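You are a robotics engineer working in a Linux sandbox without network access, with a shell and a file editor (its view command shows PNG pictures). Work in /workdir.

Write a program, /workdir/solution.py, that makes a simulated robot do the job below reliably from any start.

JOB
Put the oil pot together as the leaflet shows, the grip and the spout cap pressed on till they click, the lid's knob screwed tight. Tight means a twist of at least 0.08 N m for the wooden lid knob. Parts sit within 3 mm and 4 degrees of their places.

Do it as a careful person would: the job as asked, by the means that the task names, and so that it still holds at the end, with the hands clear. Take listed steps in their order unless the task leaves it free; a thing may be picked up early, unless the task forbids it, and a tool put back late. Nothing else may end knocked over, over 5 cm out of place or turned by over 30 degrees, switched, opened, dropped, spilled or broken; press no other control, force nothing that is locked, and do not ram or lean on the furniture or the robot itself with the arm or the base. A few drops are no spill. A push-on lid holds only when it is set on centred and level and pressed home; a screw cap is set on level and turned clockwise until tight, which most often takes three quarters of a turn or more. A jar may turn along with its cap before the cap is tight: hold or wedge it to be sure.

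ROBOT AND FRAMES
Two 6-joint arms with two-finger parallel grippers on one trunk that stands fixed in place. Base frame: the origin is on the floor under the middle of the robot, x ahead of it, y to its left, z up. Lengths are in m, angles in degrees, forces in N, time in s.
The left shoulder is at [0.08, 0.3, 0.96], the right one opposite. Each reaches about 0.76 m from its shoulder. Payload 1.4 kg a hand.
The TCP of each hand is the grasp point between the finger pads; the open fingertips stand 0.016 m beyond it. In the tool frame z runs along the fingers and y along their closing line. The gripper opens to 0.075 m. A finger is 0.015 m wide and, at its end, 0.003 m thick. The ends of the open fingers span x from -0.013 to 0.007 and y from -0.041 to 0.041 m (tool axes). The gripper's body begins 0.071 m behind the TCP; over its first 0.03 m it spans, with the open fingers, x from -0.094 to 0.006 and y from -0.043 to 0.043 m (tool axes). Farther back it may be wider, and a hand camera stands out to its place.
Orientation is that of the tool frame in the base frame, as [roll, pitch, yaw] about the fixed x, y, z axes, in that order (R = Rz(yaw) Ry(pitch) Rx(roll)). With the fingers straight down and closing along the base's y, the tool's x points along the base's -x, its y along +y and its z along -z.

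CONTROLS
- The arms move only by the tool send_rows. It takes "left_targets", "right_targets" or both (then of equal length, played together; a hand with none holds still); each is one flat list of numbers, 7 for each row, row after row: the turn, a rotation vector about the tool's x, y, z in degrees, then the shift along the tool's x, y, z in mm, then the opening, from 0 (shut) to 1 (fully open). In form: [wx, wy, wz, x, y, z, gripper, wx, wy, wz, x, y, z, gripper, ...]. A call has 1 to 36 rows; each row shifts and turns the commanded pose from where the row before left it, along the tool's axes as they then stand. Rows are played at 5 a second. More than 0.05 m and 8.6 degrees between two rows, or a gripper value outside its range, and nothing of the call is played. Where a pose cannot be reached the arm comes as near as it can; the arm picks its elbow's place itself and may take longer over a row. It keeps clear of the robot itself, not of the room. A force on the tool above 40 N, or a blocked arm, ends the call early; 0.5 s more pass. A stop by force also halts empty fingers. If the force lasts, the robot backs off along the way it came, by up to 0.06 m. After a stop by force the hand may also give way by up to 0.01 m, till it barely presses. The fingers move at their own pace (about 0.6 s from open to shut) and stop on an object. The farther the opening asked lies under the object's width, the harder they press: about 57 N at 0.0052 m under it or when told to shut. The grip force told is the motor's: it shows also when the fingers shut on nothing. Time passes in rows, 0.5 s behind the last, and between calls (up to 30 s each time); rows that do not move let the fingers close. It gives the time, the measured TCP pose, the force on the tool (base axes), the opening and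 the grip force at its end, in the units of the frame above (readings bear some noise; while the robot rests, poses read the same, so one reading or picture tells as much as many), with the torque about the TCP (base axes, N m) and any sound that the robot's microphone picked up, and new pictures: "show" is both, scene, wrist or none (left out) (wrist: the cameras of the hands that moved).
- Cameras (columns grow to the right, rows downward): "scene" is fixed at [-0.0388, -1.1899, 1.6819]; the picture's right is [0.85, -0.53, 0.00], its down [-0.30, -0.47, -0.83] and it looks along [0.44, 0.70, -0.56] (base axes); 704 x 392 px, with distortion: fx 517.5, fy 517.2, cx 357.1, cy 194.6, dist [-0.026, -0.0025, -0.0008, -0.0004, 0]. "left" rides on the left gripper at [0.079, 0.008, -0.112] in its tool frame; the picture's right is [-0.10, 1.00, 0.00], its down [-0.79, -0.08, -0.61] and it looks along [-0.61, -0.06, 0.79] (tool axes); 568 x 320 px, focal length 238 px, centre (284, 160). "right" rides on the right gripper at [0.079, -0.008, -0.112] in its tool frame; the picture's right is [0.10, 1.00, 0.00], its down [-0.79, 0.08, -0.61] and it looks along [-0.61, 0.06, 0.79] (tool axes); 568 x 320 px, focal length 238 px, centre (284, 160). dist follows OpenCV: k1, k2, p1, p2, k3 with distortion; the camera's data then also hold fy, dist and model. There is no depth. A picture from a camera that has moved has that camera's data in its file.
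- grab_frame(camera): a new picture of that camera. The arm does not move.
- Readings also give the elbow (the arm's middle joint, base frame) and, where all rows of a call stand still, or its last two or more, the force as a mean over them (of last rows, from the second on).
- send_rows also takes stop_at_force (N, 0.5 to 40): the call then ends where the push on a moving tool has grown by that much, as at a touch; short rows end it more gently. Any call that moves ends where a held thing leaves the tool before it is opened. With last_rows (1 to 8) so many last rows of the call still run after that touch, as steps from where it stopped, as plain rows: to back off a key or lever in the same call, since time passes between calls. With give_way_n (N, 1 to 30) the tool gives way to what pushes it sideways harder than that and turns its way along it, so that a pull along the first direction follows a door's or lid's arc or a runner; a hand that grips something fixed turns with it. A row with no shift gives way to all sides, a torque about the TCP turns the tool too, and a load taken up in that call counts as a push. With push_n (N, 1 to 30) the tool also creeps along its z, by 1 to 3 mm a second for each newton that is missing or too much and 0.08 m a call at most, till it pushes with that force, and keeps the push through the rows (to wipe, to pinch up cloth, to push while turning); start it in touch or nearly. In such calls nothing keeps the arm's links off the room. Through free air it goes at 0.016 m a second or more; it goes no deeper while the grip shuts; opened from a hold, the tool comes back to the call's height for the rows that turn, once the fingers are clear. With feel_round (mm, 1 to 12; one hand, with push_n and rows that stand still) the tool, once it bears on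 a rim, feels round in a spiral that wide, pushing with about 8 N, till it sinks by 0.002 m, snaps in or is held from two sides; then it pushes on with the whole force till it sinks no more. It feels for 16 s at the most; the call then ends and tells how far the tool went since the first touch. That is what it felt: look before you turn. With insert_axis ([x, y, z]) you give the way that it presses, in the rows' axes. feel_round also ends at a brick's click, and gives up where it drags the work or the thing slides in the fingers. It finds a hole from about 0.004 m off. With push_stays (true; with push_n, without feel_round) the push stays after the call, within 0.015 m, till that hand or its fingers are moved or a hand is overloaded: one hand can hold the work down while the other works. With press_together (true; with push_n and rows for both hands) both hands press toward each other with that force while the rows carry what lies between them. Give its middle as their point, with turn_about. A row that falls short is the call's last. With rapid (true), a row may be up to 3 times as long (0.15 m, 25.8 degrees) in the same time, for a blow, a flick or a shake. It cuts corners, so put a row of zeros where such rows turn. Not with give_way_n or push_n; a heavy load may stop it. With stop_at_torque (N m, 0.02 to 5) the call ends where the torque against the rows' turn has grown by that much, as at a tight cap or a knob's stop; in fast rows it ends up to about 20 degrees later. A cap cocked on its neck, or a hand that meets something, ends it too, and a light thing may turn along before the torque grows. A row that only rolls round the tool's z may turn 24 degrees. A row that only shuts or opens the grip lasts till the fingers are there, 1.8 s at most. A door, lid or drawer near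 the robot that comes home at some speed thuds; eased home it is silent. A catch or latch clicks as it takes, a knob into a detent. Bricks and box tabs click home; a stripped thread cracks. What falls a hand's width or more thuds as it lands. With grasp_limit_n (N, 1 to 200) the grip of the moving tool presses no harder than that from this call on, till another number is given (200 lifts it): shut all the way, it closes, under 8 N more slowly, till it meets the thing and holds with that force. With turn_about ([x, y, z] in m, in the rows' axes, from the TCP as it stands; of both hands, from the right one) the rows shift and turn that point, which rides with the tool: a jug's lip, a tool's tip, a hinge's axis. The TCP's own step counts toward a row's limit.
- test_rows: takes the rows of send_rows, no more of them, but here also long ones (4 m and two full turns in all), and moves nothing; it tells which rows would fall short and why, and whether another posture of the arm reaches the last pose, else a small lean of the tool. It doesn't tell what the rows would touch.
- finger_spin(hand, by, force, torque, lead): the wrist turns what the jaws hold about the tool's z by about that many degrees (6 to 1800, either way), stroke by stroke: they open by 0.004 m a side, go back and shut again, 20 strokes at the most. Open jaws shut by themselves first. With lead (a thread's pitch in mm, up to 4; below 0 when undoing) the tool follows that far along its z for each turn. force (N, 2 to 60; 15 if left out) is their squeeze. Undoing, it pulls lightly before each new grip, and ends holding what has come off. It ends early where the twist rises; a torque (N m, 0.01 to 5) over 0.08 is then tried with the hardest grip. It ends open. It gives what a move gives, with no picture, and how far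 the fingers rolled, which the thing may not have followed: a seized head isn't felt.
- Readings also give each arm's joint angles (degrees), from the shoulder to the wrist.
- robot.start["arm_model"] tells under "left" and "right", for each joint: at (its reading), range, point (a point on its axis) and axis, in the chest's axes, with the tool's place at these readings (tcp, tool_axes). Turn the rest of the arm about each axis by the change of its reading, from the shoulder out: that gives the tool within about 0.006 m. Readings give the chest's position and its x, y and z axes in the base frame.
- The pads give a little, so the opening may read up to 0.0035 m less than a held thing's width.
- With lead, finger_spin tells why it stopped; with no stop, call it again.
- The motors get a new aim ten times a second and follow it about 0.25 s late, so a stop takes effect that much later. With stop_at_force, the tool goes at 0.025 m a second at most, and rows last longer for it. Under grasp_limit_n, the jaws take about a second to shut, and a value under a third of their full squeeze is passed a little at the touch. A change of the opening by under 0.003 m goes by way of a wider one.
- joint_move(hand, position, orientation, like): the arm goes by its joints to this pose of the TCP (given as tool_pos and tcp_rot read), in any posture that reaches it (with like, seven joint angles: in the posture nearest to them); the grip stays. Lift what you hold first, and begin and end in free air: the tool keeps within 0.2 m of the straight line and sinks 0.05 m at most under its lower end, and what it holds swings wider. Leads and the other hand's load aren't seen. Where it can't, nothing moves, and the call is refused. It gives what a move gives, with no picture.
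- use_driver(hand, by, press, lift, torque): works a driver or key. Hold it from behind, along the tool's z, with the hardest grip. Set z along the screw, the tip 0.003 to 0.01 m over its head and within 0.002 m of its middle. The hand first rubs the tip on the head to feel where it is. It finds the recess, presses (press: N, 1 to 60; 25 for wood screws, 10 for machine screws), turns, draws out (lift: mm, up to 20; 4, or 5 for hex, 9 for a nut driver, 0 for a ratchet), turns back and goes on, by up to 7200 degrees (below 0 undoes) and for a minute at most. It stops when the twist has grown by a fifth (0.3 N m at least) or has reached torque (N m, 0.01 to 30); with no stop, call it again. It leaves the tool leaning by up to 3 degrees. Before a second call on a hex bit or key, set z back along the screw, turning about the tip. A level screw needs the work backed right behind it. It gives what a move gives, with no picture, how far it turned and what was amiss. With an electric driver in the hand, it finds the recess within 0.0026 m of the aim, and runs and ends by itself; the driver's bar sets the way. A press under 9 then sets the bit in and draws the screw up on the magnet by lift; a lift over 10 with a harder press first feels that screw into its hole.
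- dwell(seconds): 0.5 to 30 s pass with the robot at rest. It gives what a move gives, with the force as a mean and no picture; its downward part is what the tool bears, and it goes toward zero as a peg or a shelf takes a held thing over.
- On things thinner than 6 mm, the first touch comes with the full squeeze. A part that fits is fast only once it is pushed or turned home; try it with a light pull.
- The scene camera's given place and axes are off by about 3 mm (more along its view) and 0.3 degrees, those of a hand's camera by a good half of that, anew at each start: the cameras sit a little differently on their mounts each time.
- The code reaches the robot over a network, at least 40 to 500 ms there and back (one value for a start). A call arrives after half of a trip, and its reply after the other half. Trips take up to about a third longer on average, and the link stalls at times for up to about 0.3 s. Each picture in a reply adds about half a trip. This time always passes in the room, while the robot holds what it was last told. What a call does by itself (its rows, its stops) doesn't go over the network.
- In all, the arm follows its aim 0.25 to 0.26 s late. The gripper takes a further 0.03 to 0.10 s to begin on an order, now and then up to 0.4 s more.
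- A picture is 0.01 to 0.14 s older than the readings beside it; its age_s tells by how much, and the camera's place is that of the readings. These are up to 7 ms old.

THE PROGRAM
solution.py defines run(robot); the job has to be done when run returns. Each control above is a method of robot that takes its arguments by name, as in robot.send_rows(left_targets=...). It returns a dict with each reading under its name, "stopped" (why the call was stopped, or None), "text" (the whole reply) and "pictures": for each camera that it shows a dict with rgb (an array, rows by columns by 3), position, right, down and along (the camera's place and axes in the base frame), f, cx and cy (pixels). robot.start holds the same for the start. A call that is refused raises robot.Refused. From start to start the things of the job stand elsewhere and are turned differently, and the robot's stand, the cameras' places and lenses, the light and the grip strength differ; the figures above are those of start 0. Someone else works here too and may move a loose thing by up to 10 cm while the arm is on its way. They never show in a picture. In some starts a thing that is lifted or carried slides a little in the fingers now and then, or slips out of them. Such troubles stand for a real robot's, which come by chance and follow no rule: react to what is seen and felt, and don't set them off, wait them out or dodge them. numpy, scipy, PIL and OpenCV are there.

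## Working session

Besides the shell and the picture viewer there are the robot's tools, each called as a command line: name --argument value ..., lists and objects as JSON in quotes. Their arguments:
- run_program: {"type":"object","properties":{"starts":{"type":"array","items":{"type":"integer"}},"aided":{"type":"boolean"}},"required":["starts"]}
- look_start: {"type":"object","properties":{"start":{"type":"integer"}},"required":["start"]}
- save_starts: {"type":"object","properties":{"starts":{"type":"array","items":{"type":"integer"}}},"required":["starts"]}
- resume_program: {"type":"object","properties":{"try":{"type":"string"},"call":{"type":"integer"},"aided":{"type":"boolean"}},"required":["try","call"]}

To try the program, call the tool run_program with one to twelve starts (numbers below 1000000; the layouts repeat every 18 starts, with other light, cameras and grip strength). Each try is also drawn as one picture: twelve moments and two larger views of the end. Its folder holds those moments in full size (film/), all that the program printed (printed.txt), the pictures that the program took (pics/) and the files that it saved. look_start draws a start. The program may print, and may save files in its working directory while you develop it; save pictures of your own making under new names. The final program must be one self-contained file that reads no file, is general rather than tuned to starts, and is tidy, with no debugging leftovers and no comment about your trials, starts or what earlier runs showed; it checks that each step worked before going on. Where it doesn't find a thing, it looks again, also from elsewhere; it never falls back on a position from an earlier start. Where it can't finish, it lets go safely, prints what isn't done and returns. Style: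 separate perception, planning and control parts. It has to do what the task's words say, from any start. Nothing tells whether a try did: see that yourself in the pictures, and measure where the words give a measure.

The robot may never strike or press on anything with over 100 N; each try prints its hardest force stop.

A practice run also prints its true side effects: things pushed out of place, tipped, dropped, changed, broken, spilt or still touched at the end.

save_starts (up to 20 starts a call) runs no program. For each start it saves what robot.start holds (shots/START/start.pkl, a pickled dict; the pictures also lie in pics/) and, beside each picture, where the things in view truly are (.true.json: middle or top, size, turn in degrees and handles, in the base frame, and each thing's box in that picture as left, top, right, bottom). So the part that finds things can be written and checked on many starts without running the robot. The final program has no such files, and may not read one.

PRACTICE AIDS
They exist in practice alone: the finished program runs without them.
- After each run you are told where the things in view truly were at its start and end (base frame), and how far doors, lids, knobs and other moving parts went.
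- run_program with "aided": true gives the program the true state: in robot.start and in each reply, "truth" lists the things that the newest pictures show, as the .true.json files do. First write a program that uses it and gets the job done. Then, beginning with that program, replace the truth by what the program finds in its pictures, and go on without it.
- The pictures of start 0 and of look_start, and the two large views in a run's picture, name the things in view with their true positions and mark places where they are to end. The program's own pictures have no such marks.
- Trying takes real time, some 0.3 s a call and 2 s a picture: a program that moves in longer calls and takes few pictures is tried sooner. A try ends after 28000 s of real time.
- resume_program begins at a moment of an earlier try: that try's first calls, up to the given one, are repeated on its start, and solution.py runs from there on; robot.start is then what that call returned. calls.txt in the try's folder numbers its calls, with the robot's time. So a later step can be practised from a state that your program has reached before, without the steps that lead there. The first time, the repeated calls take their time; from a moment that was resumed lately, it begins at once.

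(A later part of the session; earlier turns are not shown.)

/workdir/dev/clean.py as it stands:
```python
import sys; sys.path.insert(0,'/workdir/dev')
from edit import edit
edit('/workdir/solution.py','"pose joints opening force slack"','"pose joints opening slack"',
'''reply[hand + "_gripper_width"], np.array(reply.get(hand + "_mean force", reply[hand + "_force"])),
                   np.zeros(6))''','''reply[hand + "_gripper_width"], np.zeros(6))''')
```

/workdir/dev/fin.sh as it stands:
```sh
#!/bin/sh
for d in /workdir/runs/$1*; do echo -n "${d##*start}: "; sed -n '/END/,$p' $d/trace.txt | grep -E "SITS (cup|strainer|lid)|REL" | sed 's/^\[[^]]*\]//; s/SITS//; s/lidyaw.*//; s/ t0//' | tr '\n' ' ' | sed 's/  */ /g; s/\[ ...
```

run_program --starts '[166,167,168,169,170,171,172,176,178,175]' --aided true

```text
start 166: the program ran to its end; ended at 981 s after 535 calls; force stops 0; side effects: none; picture: runs/030_start166/film.png
truly, at the start (base frame, m): oil pot middle [0.462, -0.133, 0.838], turned 178.0 degrees; filter cup middle [0.504, 0.034, 0.827], turned -70.0 degrees; charcoal cartridge middle [0.505, -0.393, 0.809], turned -114.0 degrees; mesh strainer middle [0.497, -0.269, 0.8], turned -90.0 degrees; oil pot lid middle [0.453, 0.342, 0.805], turned -108.0 degrees; wooden lid knob middle [0.47, -0.458, 0.801], turned 145.0 degrees; wooden grip middle [0.368, 0.081, 0.821], turned 137.0 degrees; spout cap middle [0.396, 0.009, 0.797], turned -163.0 degrees; green prep board middle [0.47, -0.064, 0.784], turned -90.0 degrees; white bowl with a dark rim middle [0.68, 0.2, 0.81], turned -90.0 degrees
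truly, at the end (base frame, m): oil pot middle [0.464, -0.133, 0.838], turned 178.0 degrees; filter cup middle [0.47, -0.133, 0.871], turned -75.0 degrees; mesh strainer middle [0.471, -0.119, 0.9], turned 179.0 degrees; oil pot lid middle [0.471, -0.134, 0.924], turned 129.0 degrees; wooden lid knob middle [0.471, -0.134, 0.945], turned 161.0 degrees; wooden grip middle [0.374, -0.13, 0.843], turned 117.0 degrees; spout cap middle [0.555, -0.136, 0.879], turned -153.0 degrees; chilli middle [0.645, -0.35, 0.813], turned -96.0 degrees; right knob of the stove middle [0.625, 0.55, 0.832], turned to 0.0 degrees (shut 0.0, open 160.0); green prep board middle [0.471, -0.064, 0.784], turned -90.0 degrees; chilli middle [0.685, -0.35, 0.812], turned -82.0 degrees
truly, parts that move: right knob of the stove turns from 0 (shut) to 160 (open) degrees: 0 at the start, 0 to 0 on the way, 0 at the end; top drawer slides from 0 (shut) to 475 (open) mm: 0 at the start, 0 to 0 on the way, 0 at the end; second drawer slides from 0 (shut) to 475 (open) mm: 0 at the start, 0 to 0 on the way, 0 at the end; dry goods cupboard door turns from 0 (shut) to 108 (open) degrees: 0 at the start, 0 to 0 on the way, 0 at the end; third drawer slides from 0 (shut) to 475 (open) mm: 0 at the start, 0 to 0 on the way, 0 at the end
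Done: find the parts.
Done: put the grip on.
Setback: the cap does not go on.
Done: put the cap on.
Done: put the cup on.
Done: put the cartridge on.
Done: put the strainer on.
Done: put the lid on.
Done: put the knob on.
Done: screw the knob tight.
Done: set the strainer and the lid straight.
The oil pot is put together.

start 167: the program ran to its end; ended at 1068 s after 545 calls; force stops 0; side effects: none; picture: runs/030_start167/film.png
truly, at the start (base frame, m): oil pot middle [0.446, -0.057, 0.838], turned -89.0 degrees; filter cup middle [0.453, 0.145, 0.827], turned -89.0 degrees; charcoal cartridge middle [0.322, -0.242, 0.809], turned 46.0 degrees; mesh strainer middle [0.446, -0.254, 0.8], turned -178.0 degrees; oil pot lid middle [0.36, 0.309, 0.805], turned 26.0 degrees; wooden lid knob middle [0.429, -0.385, 0.801], turned 19.0 degrees; wooden grip middle [0.312, -0.11, 0.821], turned -82.0 degrees; spout cap middle [0.344, 0.133, 0.797], turned -113.0 degrees; green prep board middle [0.416, -0.05, 0.784], turned -89.0 degrees; white bowl with a dark rim middle [0.63, 0.2, 0.81], turned -90.0 degrees; right knob of the stove middle [0.575, 0.55, 0.832], turned to 0.0 degrees (shut 0.0, open 160.0)
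truly, at the end (base frame, m): oil pot middle [0.447, -0.057, 0.838], turned -90.0 degrees; filter cup middle [0.447, -0.05, 0.871], turned -91.0 degrees; mesh strainer middle [0.433, -0.052, 0.9], turned -90.0 degrees; oil pot lid middle [0.448, -0.051, 0.924], turned -53.0 degrees; wooden lid knob middle [0.448, -0.051, 0.945], turned 24.0 degrees; wooden grip middle [0.447, -0.147, 0.843], turned -99.0 degrees; spout cap middle [0.447, 0.034, 0.879], turned -116.0 degrees; chilli middle [0.595, -0.35, 0.813], turned -96.0 degrees; right knob of the stove middle [0.575, 0.55, 0.832], turned to 0.0 degrees (shut 0.0, open 160.0); chilli middle [0.635, -0.35, 0.812], turned -82.0 degrees; green prep board middle [0.416, -0.051, 0.784], turned -89.0 degrees; white bowl with a dark rim middle [0.63, 0.2, 0.81], turned -90.0 degrees
truly, parts that move: right knob of the stove turns from 0 (shut) to 160 (open) degrees: 0 at the start, 0 to 0 on the way, 0 at the end; top drawer slides from 0 (shut) to 475 (open) mm: 0 at the start, 0 to 0 on the way, 0 at the end; second drawer slides from 0 (shut) to 475 (open) mm: 0 at the start, 0 to 0 on the way, 0 at the end; third drawer slides from 0 (shut) to 475 (open) mm: 0 at the start, 0 to 0 on the way, 0 at the end; dry goods cupboard door turns from 0 (shut) to 108 (open) degrees: 0 at the start, 0 to 0 on the way, 0 at the end
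Done: find the parts.
Done: put the grip on.
Setback: the fingers missed the cap.
Done: put the cap on.
Done: put the cup on.
Done: put the cartridge on.
Done: put the strainer on.
Done: put the lid on.
Done: put the knob on.
Done: screw the knob tight.
Done: set the strainer and the lid straight.
The oil pot is put together.

start 168: the program ran to its end; ended at 1100 s after 506 calls; force stops 0; side effects: none; picture: runs/030_start168/film.png
truly, at the start (base frame, m): oil pot middle [0.531, -0.035, 0.838], turned 178.0 degrees; filter cup middle [0.56, 0.145, 0.827], turned -90.0 degrees; charcoal cartridge middle [0.427, -0.312, 0.809], turned -96.0 degrees; mesh strainer middle [0.552, -0.383, 0.8], turned -92.0 degrees; oil pot lid middle [0.508, 0.314, 0.805], turned -122.0 degrees; wooden lid knob middle [0.43, -0.409, 0.801], turned 34.0 degrees; wooden grip middle [0.451, 0.177, 0.821], turned -3.0 degrees; spout cap middle [0.428, -0.222, 0.797], turned 26.0 degrees; green prep board middle [0.52, -0.05, 0.784], turned -90.0 degrees; chilli middle [0.695, -0.35, 0.813], turned -96.0 degrees; chilli middle [0.735, -0.35, 0.812], turned -82.0 degrees; wooden board middle [0.8, -0.345, 0.791], turned 0.0 degrees; oil pot leaflet middle [0.765, -0.055, 0.9], turned -90.0 degrees; dry goods cupboard door middle [0.419, -0.296, 0.448], turned to 0.0 degrees (shut 0.0, open 108.0)
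truly, at the end (base frame, m): oil pot middle [0.531, -0.039, 0.838], turned -179.0 degrees; filter cup middle [0.54, -0.038, 0.871], turned -93.0 degrees; mesh strainer middle [0.539, -0.024, 0.9], turned -177.0 degrees; oil pot lid middle [0.539, -0.039, 0.924], turned -167.0 degrees; wooden lid knob middle [0.539, -0.039, 0.945], turned 67.0 degrees; wooden grip middle [0.441, -0.041, 0.843], turned -25.0 degrees; spout cap middle [0.622, -0.037, 0.879], turned 43.0 degrees
truly, parts that move: dry goods cupboard door turns from 0 (shut) to 108 (open) degrees: 0 at the start, 0 to 0 on the way, 0 at the end; right knob of the stove turns from 0 (shut) to 160 (open) degrees: 0 at the start, 0 to 0 on the way, 0 at the end; top drawer slides from 0 (shut) to 475 (open) mm: 0 at the start, 0 to 0 on the way, 0 at the end; second drawer slides from 0 (shut) to 475 (open) mm: 0 at the start, 0 to 0 on the way, 0 at the end; third drawer slides from 0 (shut) to 475 (open) mm: 0 at the start, 0 to 0 on the way, 0 at the end
Done: find the parts.
Done: put the grip on.
Done: put the cap on.
Done: put the cup on.
Done: put the cartridge on.
Done: put the strainer on.
Done: put the lid on.
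Done: put the knob on.
Done: screw the knob tight.
Done: set the strainer and the lid straight.
The oil pot is put together.

start 169: the program ran to its end; ended at 898 s after 463 calls; force stops 0; side effects: none; picture: runs/030_start169/film.png
truly, at the start (base frame, m): oil pot middle [0.5, 0.043, 0.838], turned -90.0 degrees; filter cup middle [0.53, 0.228, 0.827], turned 173.0 degrees; charcoal cartridge middle [0.501, -0.259, 0.809], turned 77.0 degrees; mesh strainer middle [0.497, -0.155, 0.8], turned -90.0 degrees; oil pot lid middle [0.42, 0.457, 0.805], turned 26.0 degrees; wooden lid knob middle [0.423, -0.316, 0.801], turned 170.0 degrees; wooden grip middle [0.396, -0.119, 0.821], turned -178.0 degrees; spout cap middle [0.384, -0.215, 0.797], turned 43.0 degrees; chilli middle [0.645, -0.25, 0.813], turned -96.0 degrees; chilli middle [0.685, -0.25, 0.812], turned -82.0 degrees; green prep board middle [0.47, 0.05, 0.784], turned -90.0 degrees; wooden board middle [0.75, -0.245, 0.791], turned 0.0 degrees; garlic bulb middle [0.75, -0.2, 0.828], turned -90.0 degrees; dry goods cupboard door middle [0.369, -0.196, 0.448], turned to 0.0 degrees (shut 0.0, open 108.0); ginger root middle [0.84, -0.245, 0.816], turned -70.0 degrees
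truly, at the end (base frame, m): oil pot middle [0.5, 0.043, 0.838], turned -90.0 degrees; filter cup middle [0.501, 0.05, 0.871], turned 142.0 degrees; mesh strainer middle [0.487, 0.051, 0.9], turned -92.0 degrees; oil pot lid middle [0.5, 0.05, 0.924], turned -72.0 degrees; wooden lid knob middle [0.5, 0.05, 0.945], turned -162.0 degrees; wooden grip middle [0.5, -0.047, 0.843], turned 165.0 degrees; spout cap middle [0.5, 0.134, 0.879], turned 79.0 degrees; chilli middle [0.645, -0.25, 0.813], turned -96.0 degrees; green prep board middle [0.47, 0.05, 0.784], turned -90.0 degrees; white bowl with a dark rim middle [0.68, 0.3, 0.81], turned -90.0 degrees
truly, parts that move: dry goods cupboard door turns from 0 (shut) to 108 (open) degrees: 0 at the start, 0 to 0 on the way, 0 at the end; right knob of the stove turns from 0 (shut) to 160 (open) degrees: 0 at the start, 0 to 0 on the way, 0 at the end; top drawer slides from 0 (shut) to 475 (open) mm: 0 at the start, 0 to 0 on the way, 0 at the end; second drawer slides from 0 (shut) to 475 (open) mm: 0 at the start, 0 to 0 on the way, 0 at the end
Done: find the parts.
Done: put the grip on.
Done: put the cap on.
Done: put the cup on.
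Done: put the cartridge on.
Done: put the strainer on.
Done: put the lid on.
Done: put the knob on.
Done: screw the knob tight.
Done: set the strainer and the lid straight.
The oil pot is put together.

start 170: the program ran to its end; ended at 1063 s after 465 calls; force stops 0; side effects: none; picture: runs/030_start170/film.png
truly, at the start (base frame, m): oil pot middle [0.502, -0.143, 0.838], turned -90.0 degrees; filter cup middle [0.511, 0.059, 0.827], turned -90.0 degrees; charcoal cartridge middle [0.384, -0.343, 0.809], turned -79.0 degrees; mesh strainer middle [0.499, -0.341, 0.8], turned -90.0 degrees; oil pot lid middle [0.415, 0.258, 0.805], turned -108.0 degrees; wooden lid knob middle [0.53, -0.446, 0.801], turned 42.0 degrees; wooden grip middle [0.376, -0.084, 0.821], turned 169.0 degrees; spout cap middle [0.423, -0.424, 0.797], turned 98.0 degrees; right knob of the stove middle [0.625, 0.45, 0.832], turned to 0.0 degrees (shut 0.0, open 160.0)
truly, at the end (base frame, m): oil pot middle [0.503, -0.143, 0.838], turned -90.0 degrees; filter cup middle [0.503, -0.135, 0.871], turned -110.0 degrees; mesh strainer middle [0.49, -0.135, 0.9], turned -92.0 degrees; oil pot lid middle [0.503, -0.137, 0.924], turned -168.0 degrees; wooden lid knob middle [0.503, -0.137, 0.945], turned 60.0 degrees; wooden grip middle [0.503, -0.233, 0.843], turned 152.0 degrees; spout cap middle [0.503, -0.052, 0.879], turned 167.0 degrees; green prep board middle [0.472, -0.136, 0.784], turned -90.0 degrees; right knob of the stove middle [0.625, 0.45, 0.832], turned to 0.0 degrees (shut 0.0, open 160.0); chilli middle [0.645, -0.45, 0.813], turned -96.0 degrees; chilli middle [0.685, -0.45, 0.812], turned -82.0 degrees
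truly, parts that move: right knob of the stove turns from 0 (shut) to 160 (open) degrees: 0 at the start, 0 to 0 on the way, 0 at the end; top drawer slides from 0 (shut) to 475 (open) mm: 0 at the start, 0 to 0 on the way, 0 at the end; second drawer slides from 0 (shut) to 475 (open) mm: 0 at the start, 0 to 0 on the way, 0 at the end; dry goods cupboard door turns from 0 (shut) to 108 (open) degrees: 0 at the start, 0 to 0 on the way, 0 at the end; third drawer slides from 0 (shut) to 475 (open) mm: 0 at the start, 0 to 0 on the way, 0 at the end; right pan cupboard door turns from 0 (shut) to 108 (open) degrees: 0 at the start, 0 to 0 on the way, 0 at the end
Done: find the parts.
Done: put the grip on.
Setback: the fingers missed the cap.
Done: put the cap on.
Done: put the cup on.
Done: put the cartridge on.
Done: put the strainer on.
Done: put the lid on.
Done: put the knob on.
Done: screw the knob tight.
Done: set the strainer and the lid straight.
The oil pot is put together.

start 171: the program ran to its end; ended at 909 s after 442 calls; force stops 0; side effects: none; picture: runs/030_start171/film.png
truly, at the start (base frame, m): oil pot middle [0.401, 0.04, 0.838], turned -90.0 degrees; filter cup middle [0.418, 0.23, 0.827], turned 76.0 degrees; charcoal cartridge middle [0.442, -0.234, 0.809], turned 150.0 degrees; mesh strainer middle [0.283, -0.193, 0.8], turned -27.0 degrees; oil pot lid middle [0.317, 0.431, 0.805], turned -144.0 degrees; wooden lid knob middle [0.289, -0.342, 0.801], turned -149.0 degrees; wooden grip middle [0.464, -0.104, 0.821], turned -151.0 degrees; spout cap middle [0.285, 0.031, 0.797], turned 129.0 degrees; chilli middle [0.545, -0.25, 0.813], turned -96.0 degrees; chilli middle [0.585, -0.25, 0.812], turned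 -82.0 degrees; wooden board middle [0.65, -0.245, 0.791], turned 0.0 degrees; garlic bulb middle [0.65, -0.2, 0.828], turned -90.0 degrees; green prep board middle [0.371, 0.048, 0.784], turned -90.0 degrees; ginger root middle [0.74, -0.245, 0.816], turned -70.0 degrees; oil pot leaflet middle [0.615, 0.045, 0.9], turned -90.0 degrees; top drawer middle [0.471, 0.232, 0.672], slid to 0.0 (shut 0.0, open 0.475)
truly, at the end (base frame, m): oil pot middle [0.401, 0.041, 0.838], turned -91.0 degrees; filter cup middle [0.402, 0.049, 0.871], turned 43.0 degrees; mesh strainer middle [0.389, 0.048, 0.9], turned -91.0 degrees; oil pot lid middle [0.401, 0.047, 0.924], turned 141.0 degrees; wooden lid knob middle [0.401, 0.047, 0.945], turned -67.0 degrees; wooden grip middle [0.4, -0.049, 0.843], turned -98.0 degrees; spout cap middle [0.403, 0.132, 0.879], turned -172.0 degrees; chilli middle [0.545, -0.25, 0.813], turned -96.0 degrees; white bowl with a dark rim middle [0.58, 0.3, 0.81], turned -90.0 degrees; chilli middle [0.585, -0.25, 0.812], turned -82.0 degrees; right knob of the stove middle [0.525, 0.65, 0.832], turned to 0.0 degrees (shut 0.0, open 160.0); top drawer middle [0.471, 0.232, 0.672], slid to 0.0 (shut 0.0, open 0.475); green prep board middle [0.371, 0.048, 0.784], turned -90.0 degrees; wooden board middle [0.65, -0.245, 0.791], turned 0.0 degrees; saucepan middle [0.652, 0.526, 0.967], turned -125.0 degrees; garlic bulb middle [0.65, -0.2, 0.828], turned -90.0 degrees
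truly, parts that move: top drawer slides from 0 (shut) to 475 (open) mm: 0 at the start, 0 to 0 on the way, 0 at the end; right knob of the stove turns from 0 (shut) to 160 (open) degrees: 0 at the start, 0 to 0 on the way, 0 at the end; second drawer slides from 0 (shut) to 475 (open) mm: 0 at the start, 0 to 0 on the way, 0 at the end; dry goods cupboard door turns from 0 (shut) to 108 (open) degrees: 0 at the start, 0 to 0 on the way, 0 at the end
Done: find the parts.
Done: put the grip on.
Done: put the cap on.
Done: put the cup on.
Done: put the cartridge on.
Done: put the strainer on.
Done: put the lid on.
Done: put the knob on.
Done: screw the knob tight.
Done: set the strainer and the lid straight.
The oil pot is put together.

start 172: the program ran to its end; ended at 1189 s after 563 calls; force stops 0; side effects: none; picture: runs/030_start172/film.png
truly, at the start (base frame, m): oil pot middle [0.578, -0.061, 0.838], turned 100.0 degrees; filter cup middle [0.541, 0.193, 0.827], turned -174.0 degrees; charcoal cartridge middle [0.437, -0.463, 0.806], turned 19.0 degrees; mesh strainer middle [0.562, -0.397, 0.8], turned 16.0 degrees; oil pot lid middle [0.52, 0.361, 0.804], turned 75.0 degrees; wooden lid knob middle [0.421, -0.215, 0.801], turned 102.0 degrees; wooden grip middle [0.543, -0.241, 0.821], turned -11.0 degrees; spout cap middle [0.391, -0.065, 0.791], turned 90.0 degrees
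truly, at the end (base frame, m): oil pot middle [0.579, -0.061, 0.838], turned 101.0 degrees; filter cup middle [0.581, -0.067, 0.871], turned 162.0 degrees; mesh strainer middle [0.593, -0.066, 0.9], turned 102.0 degrees; oil pot lid middle [0.581, -0.069, 0.924], turned -4.0 degrees; wooden lid knob middle [0.581, -0.069, 0.945], turned 107.0 degrees; wooden grip middle [0.561, 0.027, 0.843], turned -12.0 degrees; spout cap middle [0.597, -0.151, 0.879], turned 5.0 degrees; chilli middle [0.695, -0.35, 0.813], turned -96.0 degrees
truly, parts that move: right knob of the stove turns from 0 (shut) to 160 (open) degrees: 0 at the start, 0 to 0 on the way, 0 at the end; top drawer slides from 0 (shut) to 475 (open) mm: 0 at the start, 0 to 0 on the way, 0 at the end; dry goods cupboard door turns from 0 (shut) to 108 (open) degrees: 0 at the start, 0 to 0 on the way, 0 at the end; second drawer slides from 0 (shut) to 475 (open) mm: 0 at the start, 0 to 0 on the way, 0 at the end; third drawer slides from 0 (shut) to 475 (open) mm: 0 at the start, 0 to 0 on the way, 0 at the end
Done: find the parts.
Done: put the grip on.
Done: put the cap on.
Done: put the cup on.
Done: put the cartridge on.
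Done: put the strainer on.
Done: put the lid on.
Done: put the knob on.
Done: screw the knob tight.
Done: set the strainer and the lid straight.
The oil pot is put together.

start 176: the program ran to its end; ended at 1021 s after 505 calls; force stops 0; side effects: none; picture: runs/030_start176/film.png
truly, at the start (base frame, m): oil pot middle [0.503, 0.005, 0.838], turned -90.0 degrees; filter cup middle [0.512, 0.207, 0.827], turned -90.0 degrees; charcoal cartridge middle [0.395, -0.04, 0.809], turned 4.0 degrees; mesh strainer middle [0.498, -0.189, 0.8], turned 5.0 degrees; oil pot lid middle [0.471, 0.386, 0.805], turned 158.0 degrees; wooden lid knob middle [0.379, -0.19, 0.801], turned -168.0 degrees; wooden grip middle [0.422, 0.175, 0.821], turned -172.0 degrees; spout cap middle [0.398, -0.259, 0.797], turned 171.0 degrees; chilli middle [0.645, -0.3, 0.813], turned -96.0 degrees; chilli middle [0.685, -0.3, 0.812], turned -82.0 degrees; green prep board middle [0.473, 0.012, 0.784], turned -90.0 degrees; garlic bulb middle [0.75, -0.25, 0.828], turned -90.0 degrees; wooden board middle [0.75, -0.295, 0.791], turned 0.0 degrees; oil pot leaflet middle [0.715, -0.005, 0.9], turned -90.0 degrees; dry goods cupboard door middle [0.369, -0.246, 0.448], turned to 0.0 degrees (shut 0.0, open 108.0)
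truly, at the end (base frame, m): oil pot middle [0.502, 0.005, 0.838], turned -91.0 degrees; filter cup middle [0.503, 0.011, 0.871], turned -107.0 degrees; mesh strainer middle [0.489, 0.011, 0.9], turned -90.0 degrees; oil pot lid middle [0.503, 0.012, 0.924], turned 111.0 degrees; wooden lid knob middle [0.503, 0.012, 0.945], turned -142.0 degrees; wooden grip middle [0.501, -0.085, 0.843], turned 162.0 degrees; chilli middle [0.645, -0.3, 0.813], turned -96.0 degrees; right knob of the stove middle [0.625, 0.6, 0.832], turned to 0.0 degrees (shut 0.0, open 160.0); chilli middle [0.685, -0.3, 0.812], turned -82.0 degrees
truly, parts that move: dry goods cupboard door turns from 0 (shut) to 108 (open) degrees: 0 at the start, 0 to 0 on the way, 0 at the end; right knob of the stove turns from 0 (shut) to 160 (open) degrees: 0 at the start, 0 to 0 on the way, 0 at the end; top drawer slides from 0 (shut) to 475 (open) mm: 0 at the start, 0 to 0 on the way, 0 at the end; second drawer slides from 0 (shut) to 475 (open) mm: 0 at the start, 0 to 0 on the way, 0 at the end; third drawer slides from 0 (shut) to 475 (open) mm: 0 at the start, 0 to 0 on the way, 0 at the end
Done: find the parts.
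Done: put the grip on.
Done: put the cap on.
Done: put the cup on.
Done: put the cartridge on.
Done: put the strainer on.
Done: put the lid on.
Done: put the knob on.
Done: screw the knob tight.
Done: set the strainer and the lid straight.
The oil pot is put together.

start 178: the program ran to its end; ended at 1012 s after 520 calls; force stops 0; side effects: none; picture: runs/030_start178/film.png
truly, at the start (base frame, m): oil pot middle [0.541, 0.034, 0.838], turned -85.0 degrees; filter cup middle [0.397, 0.166, 0.827], turned -4.0 degrees; charcoal cartridge middle [0.368, -0.319, 0.809], turned 173.0 degrees; mesh strainer middle [0.498, -0.217, 0.8], turned -90.0 degrees; oil pot lid middle [0.427, 0.322, 0.805], turned -90.0 degrees; wooden lid knob middle [0.374, -0.24, 0.801], turned 79.0 degrees; wooden grip middle [0.522, 0.326, 0.821], turned 48.0 degrees; spout cap middle [0.374, -0.031, 0.797], turned 176.0 degrees; chilli middle [0.645, -0.3, 0.813], turned -96.0 degrees; chilli middle [0.685, -0.3, 0.812], turned -82.0 degrees; green prep board middle [0.47, -0.013, 0.784], turned -90.0 degrees; garlic bulb middle [0.75, -0.25, 0.828], turned -90.0 degrees; wooden board middle [0.75, -0.295, 0.791], turned 0.0 degrees; oil pot leaflet middle [0.715, -0.005, 0.9], turned -90.0 degrees; dry goods cupboard door middle [0.369, -0.246, 0.448], turned to 0.0 degrees (shut 0.0, open 108.0); ginger root middle [0.84, -0.295, 0.816], turned -70.0 degrees
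truly, at the end (base frame, m): oil pot middle [0.541, 0.033, 0.838], turned -85.0 degrees; filter cup middle [0.542, 0.041, 0.871], turned -20.0 degrees; mesh strainer middle [0.527, 0.039, 0.9], turned -86.0 degrees; oil pot lid middle [0.539, 0.04, 0.924], turned -137.0 degrees; wooden lid knob middle [0.539, 0.04, 0.945], turned 85.0 degrees; wooden grip middle [0.549, -0.057, 0.843], turned 52.0 degrees; chilli middle [0.645, -0.3, 0.813], turned -96.0 degrees; right knob of the stove middle [0.625, 0.6, 0.832], turned to 0.0 degrees (shut 0.0, open 160.0); chilli middle [0.685, -0.3, 0.812], turned -82.0 degrees
truly, parts that move: dry goods cupboard door turns from 0 (shut) to 108 (open) degrees: 0 at the start, 0 to 0 on the way, 0 at the end; right knob of the stove turns from 0 (shut) to 160 (open) degrees: 0 at the start, 0 to 0 on the way, 0 at the end; top drawer slides from 0 (shut) to 475 (open) mm: 0 at the start, 0 to 0 on the way, 0 at the end; second drawer slides from 0 (shut) to 475 (open) mm: 0 at the start, 0 to 0 on the way, 0 at the end; third drawer slides from 0 (shut) to 475 (open) mm: 0 at the start, 0 to 0 on the way, 0 at the end
Done: find the parts.
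Setback: the grip does not go on.
Done: put the grip on.
Setback: the cap cannot be made out.
Done: put the cap on.
Done: put the cup on.
Done: put the cartridge on.
Done: put the strainer on.
Done: put the lid on.
Done: put the knob on.
Done: screw the knob tight.
Done: set the strainer and the lid straight.
The oil pot is put together.

start 175: the program ran to its end; ended at 875 s after 493 calls; force stops 0; side effects: none; picture: runs/030_start175/film.png
truly, at the start (base frame, m): oil pot middle [0.55, -0.057, 0.838], turned -90.0 degrees; filter cup middle [0.548, 0.149, 0.827], turned 86.0 degrees; charcoal cartridge middle [0.56, -0.409, 0.809], turned -81.0 degrees; mesh strainer middle [0.547, -0.255, 0.8], turned -90.0 degrees; oil pot lid middle [0.442, 0.338, 0.805], turned 79.0 degrees; wooden lid knob middle [0.445, -0.271, 0.801], turned -107.0 degrees; wooden grip middle [0.442, -0.026, 0.821], turned -27.0 degrees; spout cap middle [0.447, 0.036, 0.797], turned -74.0 degrees; green prep board middle [0.52, -0.05, 0.784], turned -90.0 degrees
truly, at the end (base frame, m): oil pot middle [0.55, -0.057, 0.838], turned -90.0 degrees; filter cup middle [0.55, -0.048, 0.871], turned 69.0 degrees; mesh strainer middle [0.538, -0.049, 0.9], turned -92.0 degrees; oil pot lid middle [0.551, -0.05, 0.924], turned 8.0 degrees; wooden lid knob middle [0.551, -0.05, 0.945], turned -99.0 degrees; wooden grip middle [0.55, -0.147, 0.843], turned -10.0 degrees; spout cap middle [0.551, 0.034, 0.879], turned -62.0 degrees; chilli middle [0.695, -0.35, 0.813], turned -96.0 degrees
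truly, parts that move: right knob of the stove turns from 0 (shut) to 160 (open) degrees: 0 at the start, 0 to 0 on the way, 0 at the end; top drawer slides from 0 (shut) to 475 (open) mm: 0 at the start, 0 to 0 on the way, 0 at the end; second drawer slides from 0 (shut) to 475 (open) mm: 0 at the start, 0 to 0 on the way, 0 at the end; third drawer slides from 0 (shut) to 475 (open) mm: 0 at the start, 0 to 0 on the way, 0 at the end; dry goods cupboard door turns from 0 (shut) to 108 (open) degrees: 0 at the start, 0 to 0 on the way, 0 at the end; right pan cupboard door turns from 0 (shut) to 108 (open) degrees: 0 at the start, 0 to 0 on the way, 0 at the end
Done: find the parts.
Done: put the grip on.
Done: put the cap on.
Done: put the cup on.
Done: put the cartridge on.
Done: put the strainer on.
Done: put the lid on.
Done: put the knob on.
Done: screw the knob tight.
Done: set the strainer and the lid straight.
The oil pot is put together.
```

```bash
cd /workdir && ls && sh dev/fin.sh 030 2>&1 | head -60; cat mk.sh; wc -l src/*
```

```text
__pycache__
dev
mk.sh
mont.py
pics
runs
shots
solution.py
src
src_018
src_022
src_024
src_027
src_029
src_old1
src_old2
src_old3
src_pre
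start0
166:  cup [0.8 -0.5 0.2 0.2 0.1 -0. ] TRUE[1. -0.2 -0. ] strainer [-0.3 0.3 0.6 0.1 0.2 0.8] TRUE[0.3 -0.7 0.1] y1 lid [-0.2 0.3 0.8 0.2 0.2 0.9] TRUE[-0. 0.8 0.2] REL -1079 
167:  cup [-0.3 -0.2 -0.1 0.2 0. -0. ] TRUE[0. 0. 0.] strainer [0.9 0.4 0.3 0.2 0. 1. ] TRUE[2. -0.5 0.1] y0 lid [1.2 0. 0.7 0.2 -0. 0.9] TRUE[1. 1. 0.2] REL -1079 
168:  cup [-1.8 0. -0.3 -0. 0.5 -0. ] TRUE[-2. -0.8 0. ] strainer [-1. -0.1 0.2 0. 0.5 0.7] TRUE[-1.7 -1.4 0.1] y2 lid [-1. 0. 0.7 0.1 0.4 0.7] TRUE[-1. 0.1 0.2] REL -1081 
169:  cup [0.6 0.7 -0.1 0.4 -0.1 -0. ] TRUE[-0. 1. 0.] strainer [-0.3 0.7 0.3 0.3 -0.1 -2.1] TRUE[-0.5 0.5 0.1] y-2 lid [0.3 -0.5 0.6 0.2 -0.1 -2.1] TRUE[-0. 0. 0.2] REL -1080 
170:  cup [-1.5 -0.1 -0.2 0.3 0. -0. ] TRUE[-1. 0. 0.] strainer [-1.4 1.2 0.4 0.1 -0.1 -1.1] TRUE[-0.5 0.5 0.1] y-2 lid [0.4 -0.1 0.6 0.2 -0.1 -1.3] TRUE[1. 0. 0.2] REL -1079 
171:  cup [-1.5 -0.2 -0. 0.1 0.1 0. ] TRUE[-1. 0.9 0. ] strainer [-1.3 0.9 0.4 0.2 0.1 1.1] TRUE[0.2 1.4 0.1] y0 lid [0.9 -0.9 0.7 0.1 0. 1. ] TRUE[1. -0.1 0.2] REL -1080 
172:  cup [1.1 -1.3 -0.1 -0.2 0.1 -0. ] TRUE[0.7 -0.8 0. ] strainer [-0.1 -0.7 0.2 -0.2 0.1 1.2] TRUE[-0.8 0.7 0.1] y1 lid [-0.5 -0.4 0.5 -0.2 0.1 1.2] TRUE[-1.2 -0.4 0.2] REL -1081 
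175:  cup [-1.9 -0.7 -0.2 0.2 0.1 -0. ] TRUE[-2. 0. 0.] strainer [-1.1 0.8 0.3 0.1 0. -0.6] TRUE[-0.5 1.5 0.1] y-2 lid [0.4 0. 0.7 0.1 -0.1 -0.7] TRUE[0. 1. 0.2] REL -1080 
176:  cup [1.5 0.1 -0.2 0.2 -0.2 -0. ] TRUE[1. 0.9 0. ] strainer [0.4 -0.2 0.2 0.1 -0. 1.7] TRUE[1. 0.4 0.1] y1 lid [0. 0.7 0.6 0.1 0.1 1.7] TRUE[-0. 0.9 0.2] REL -1080 
178:  cup [-1. 0.5 -0.1 0.4 0.1 -0. ] TRUE[-0.9 1.7 0. ] strainer [-1.4 0.8 0.3 0.4 -0. 0.2] TRUE[0. 0.1 0.1] y-1 lid [0.1 -1.7 0.6 0.3 -0.1 0.3] TRUE[-0.1 -1.4 0.2] REL -1079 
#!/bin/sh
cd /workdir; cat src/[a-z]_*.py > solution.py; [ $# -eq 0 ] && sed -i 's/self\.surprise/surprise/' solution.py && python dev/clean.py
for f in "$@"; do cat dev/$f.py >> solution.py; done; python -m py_compile solution.py
   294 src/a_geometry.py
    95 src/b_shapes.py
   299 src/c_vision.py
   176 src/d_filter.py
   418 src/e_scene.py
   365 src/f_planning.py
   194 src/g_arm.py
   164 src/h_lookout.py
   350 src/i_job.py
  2355 total
```

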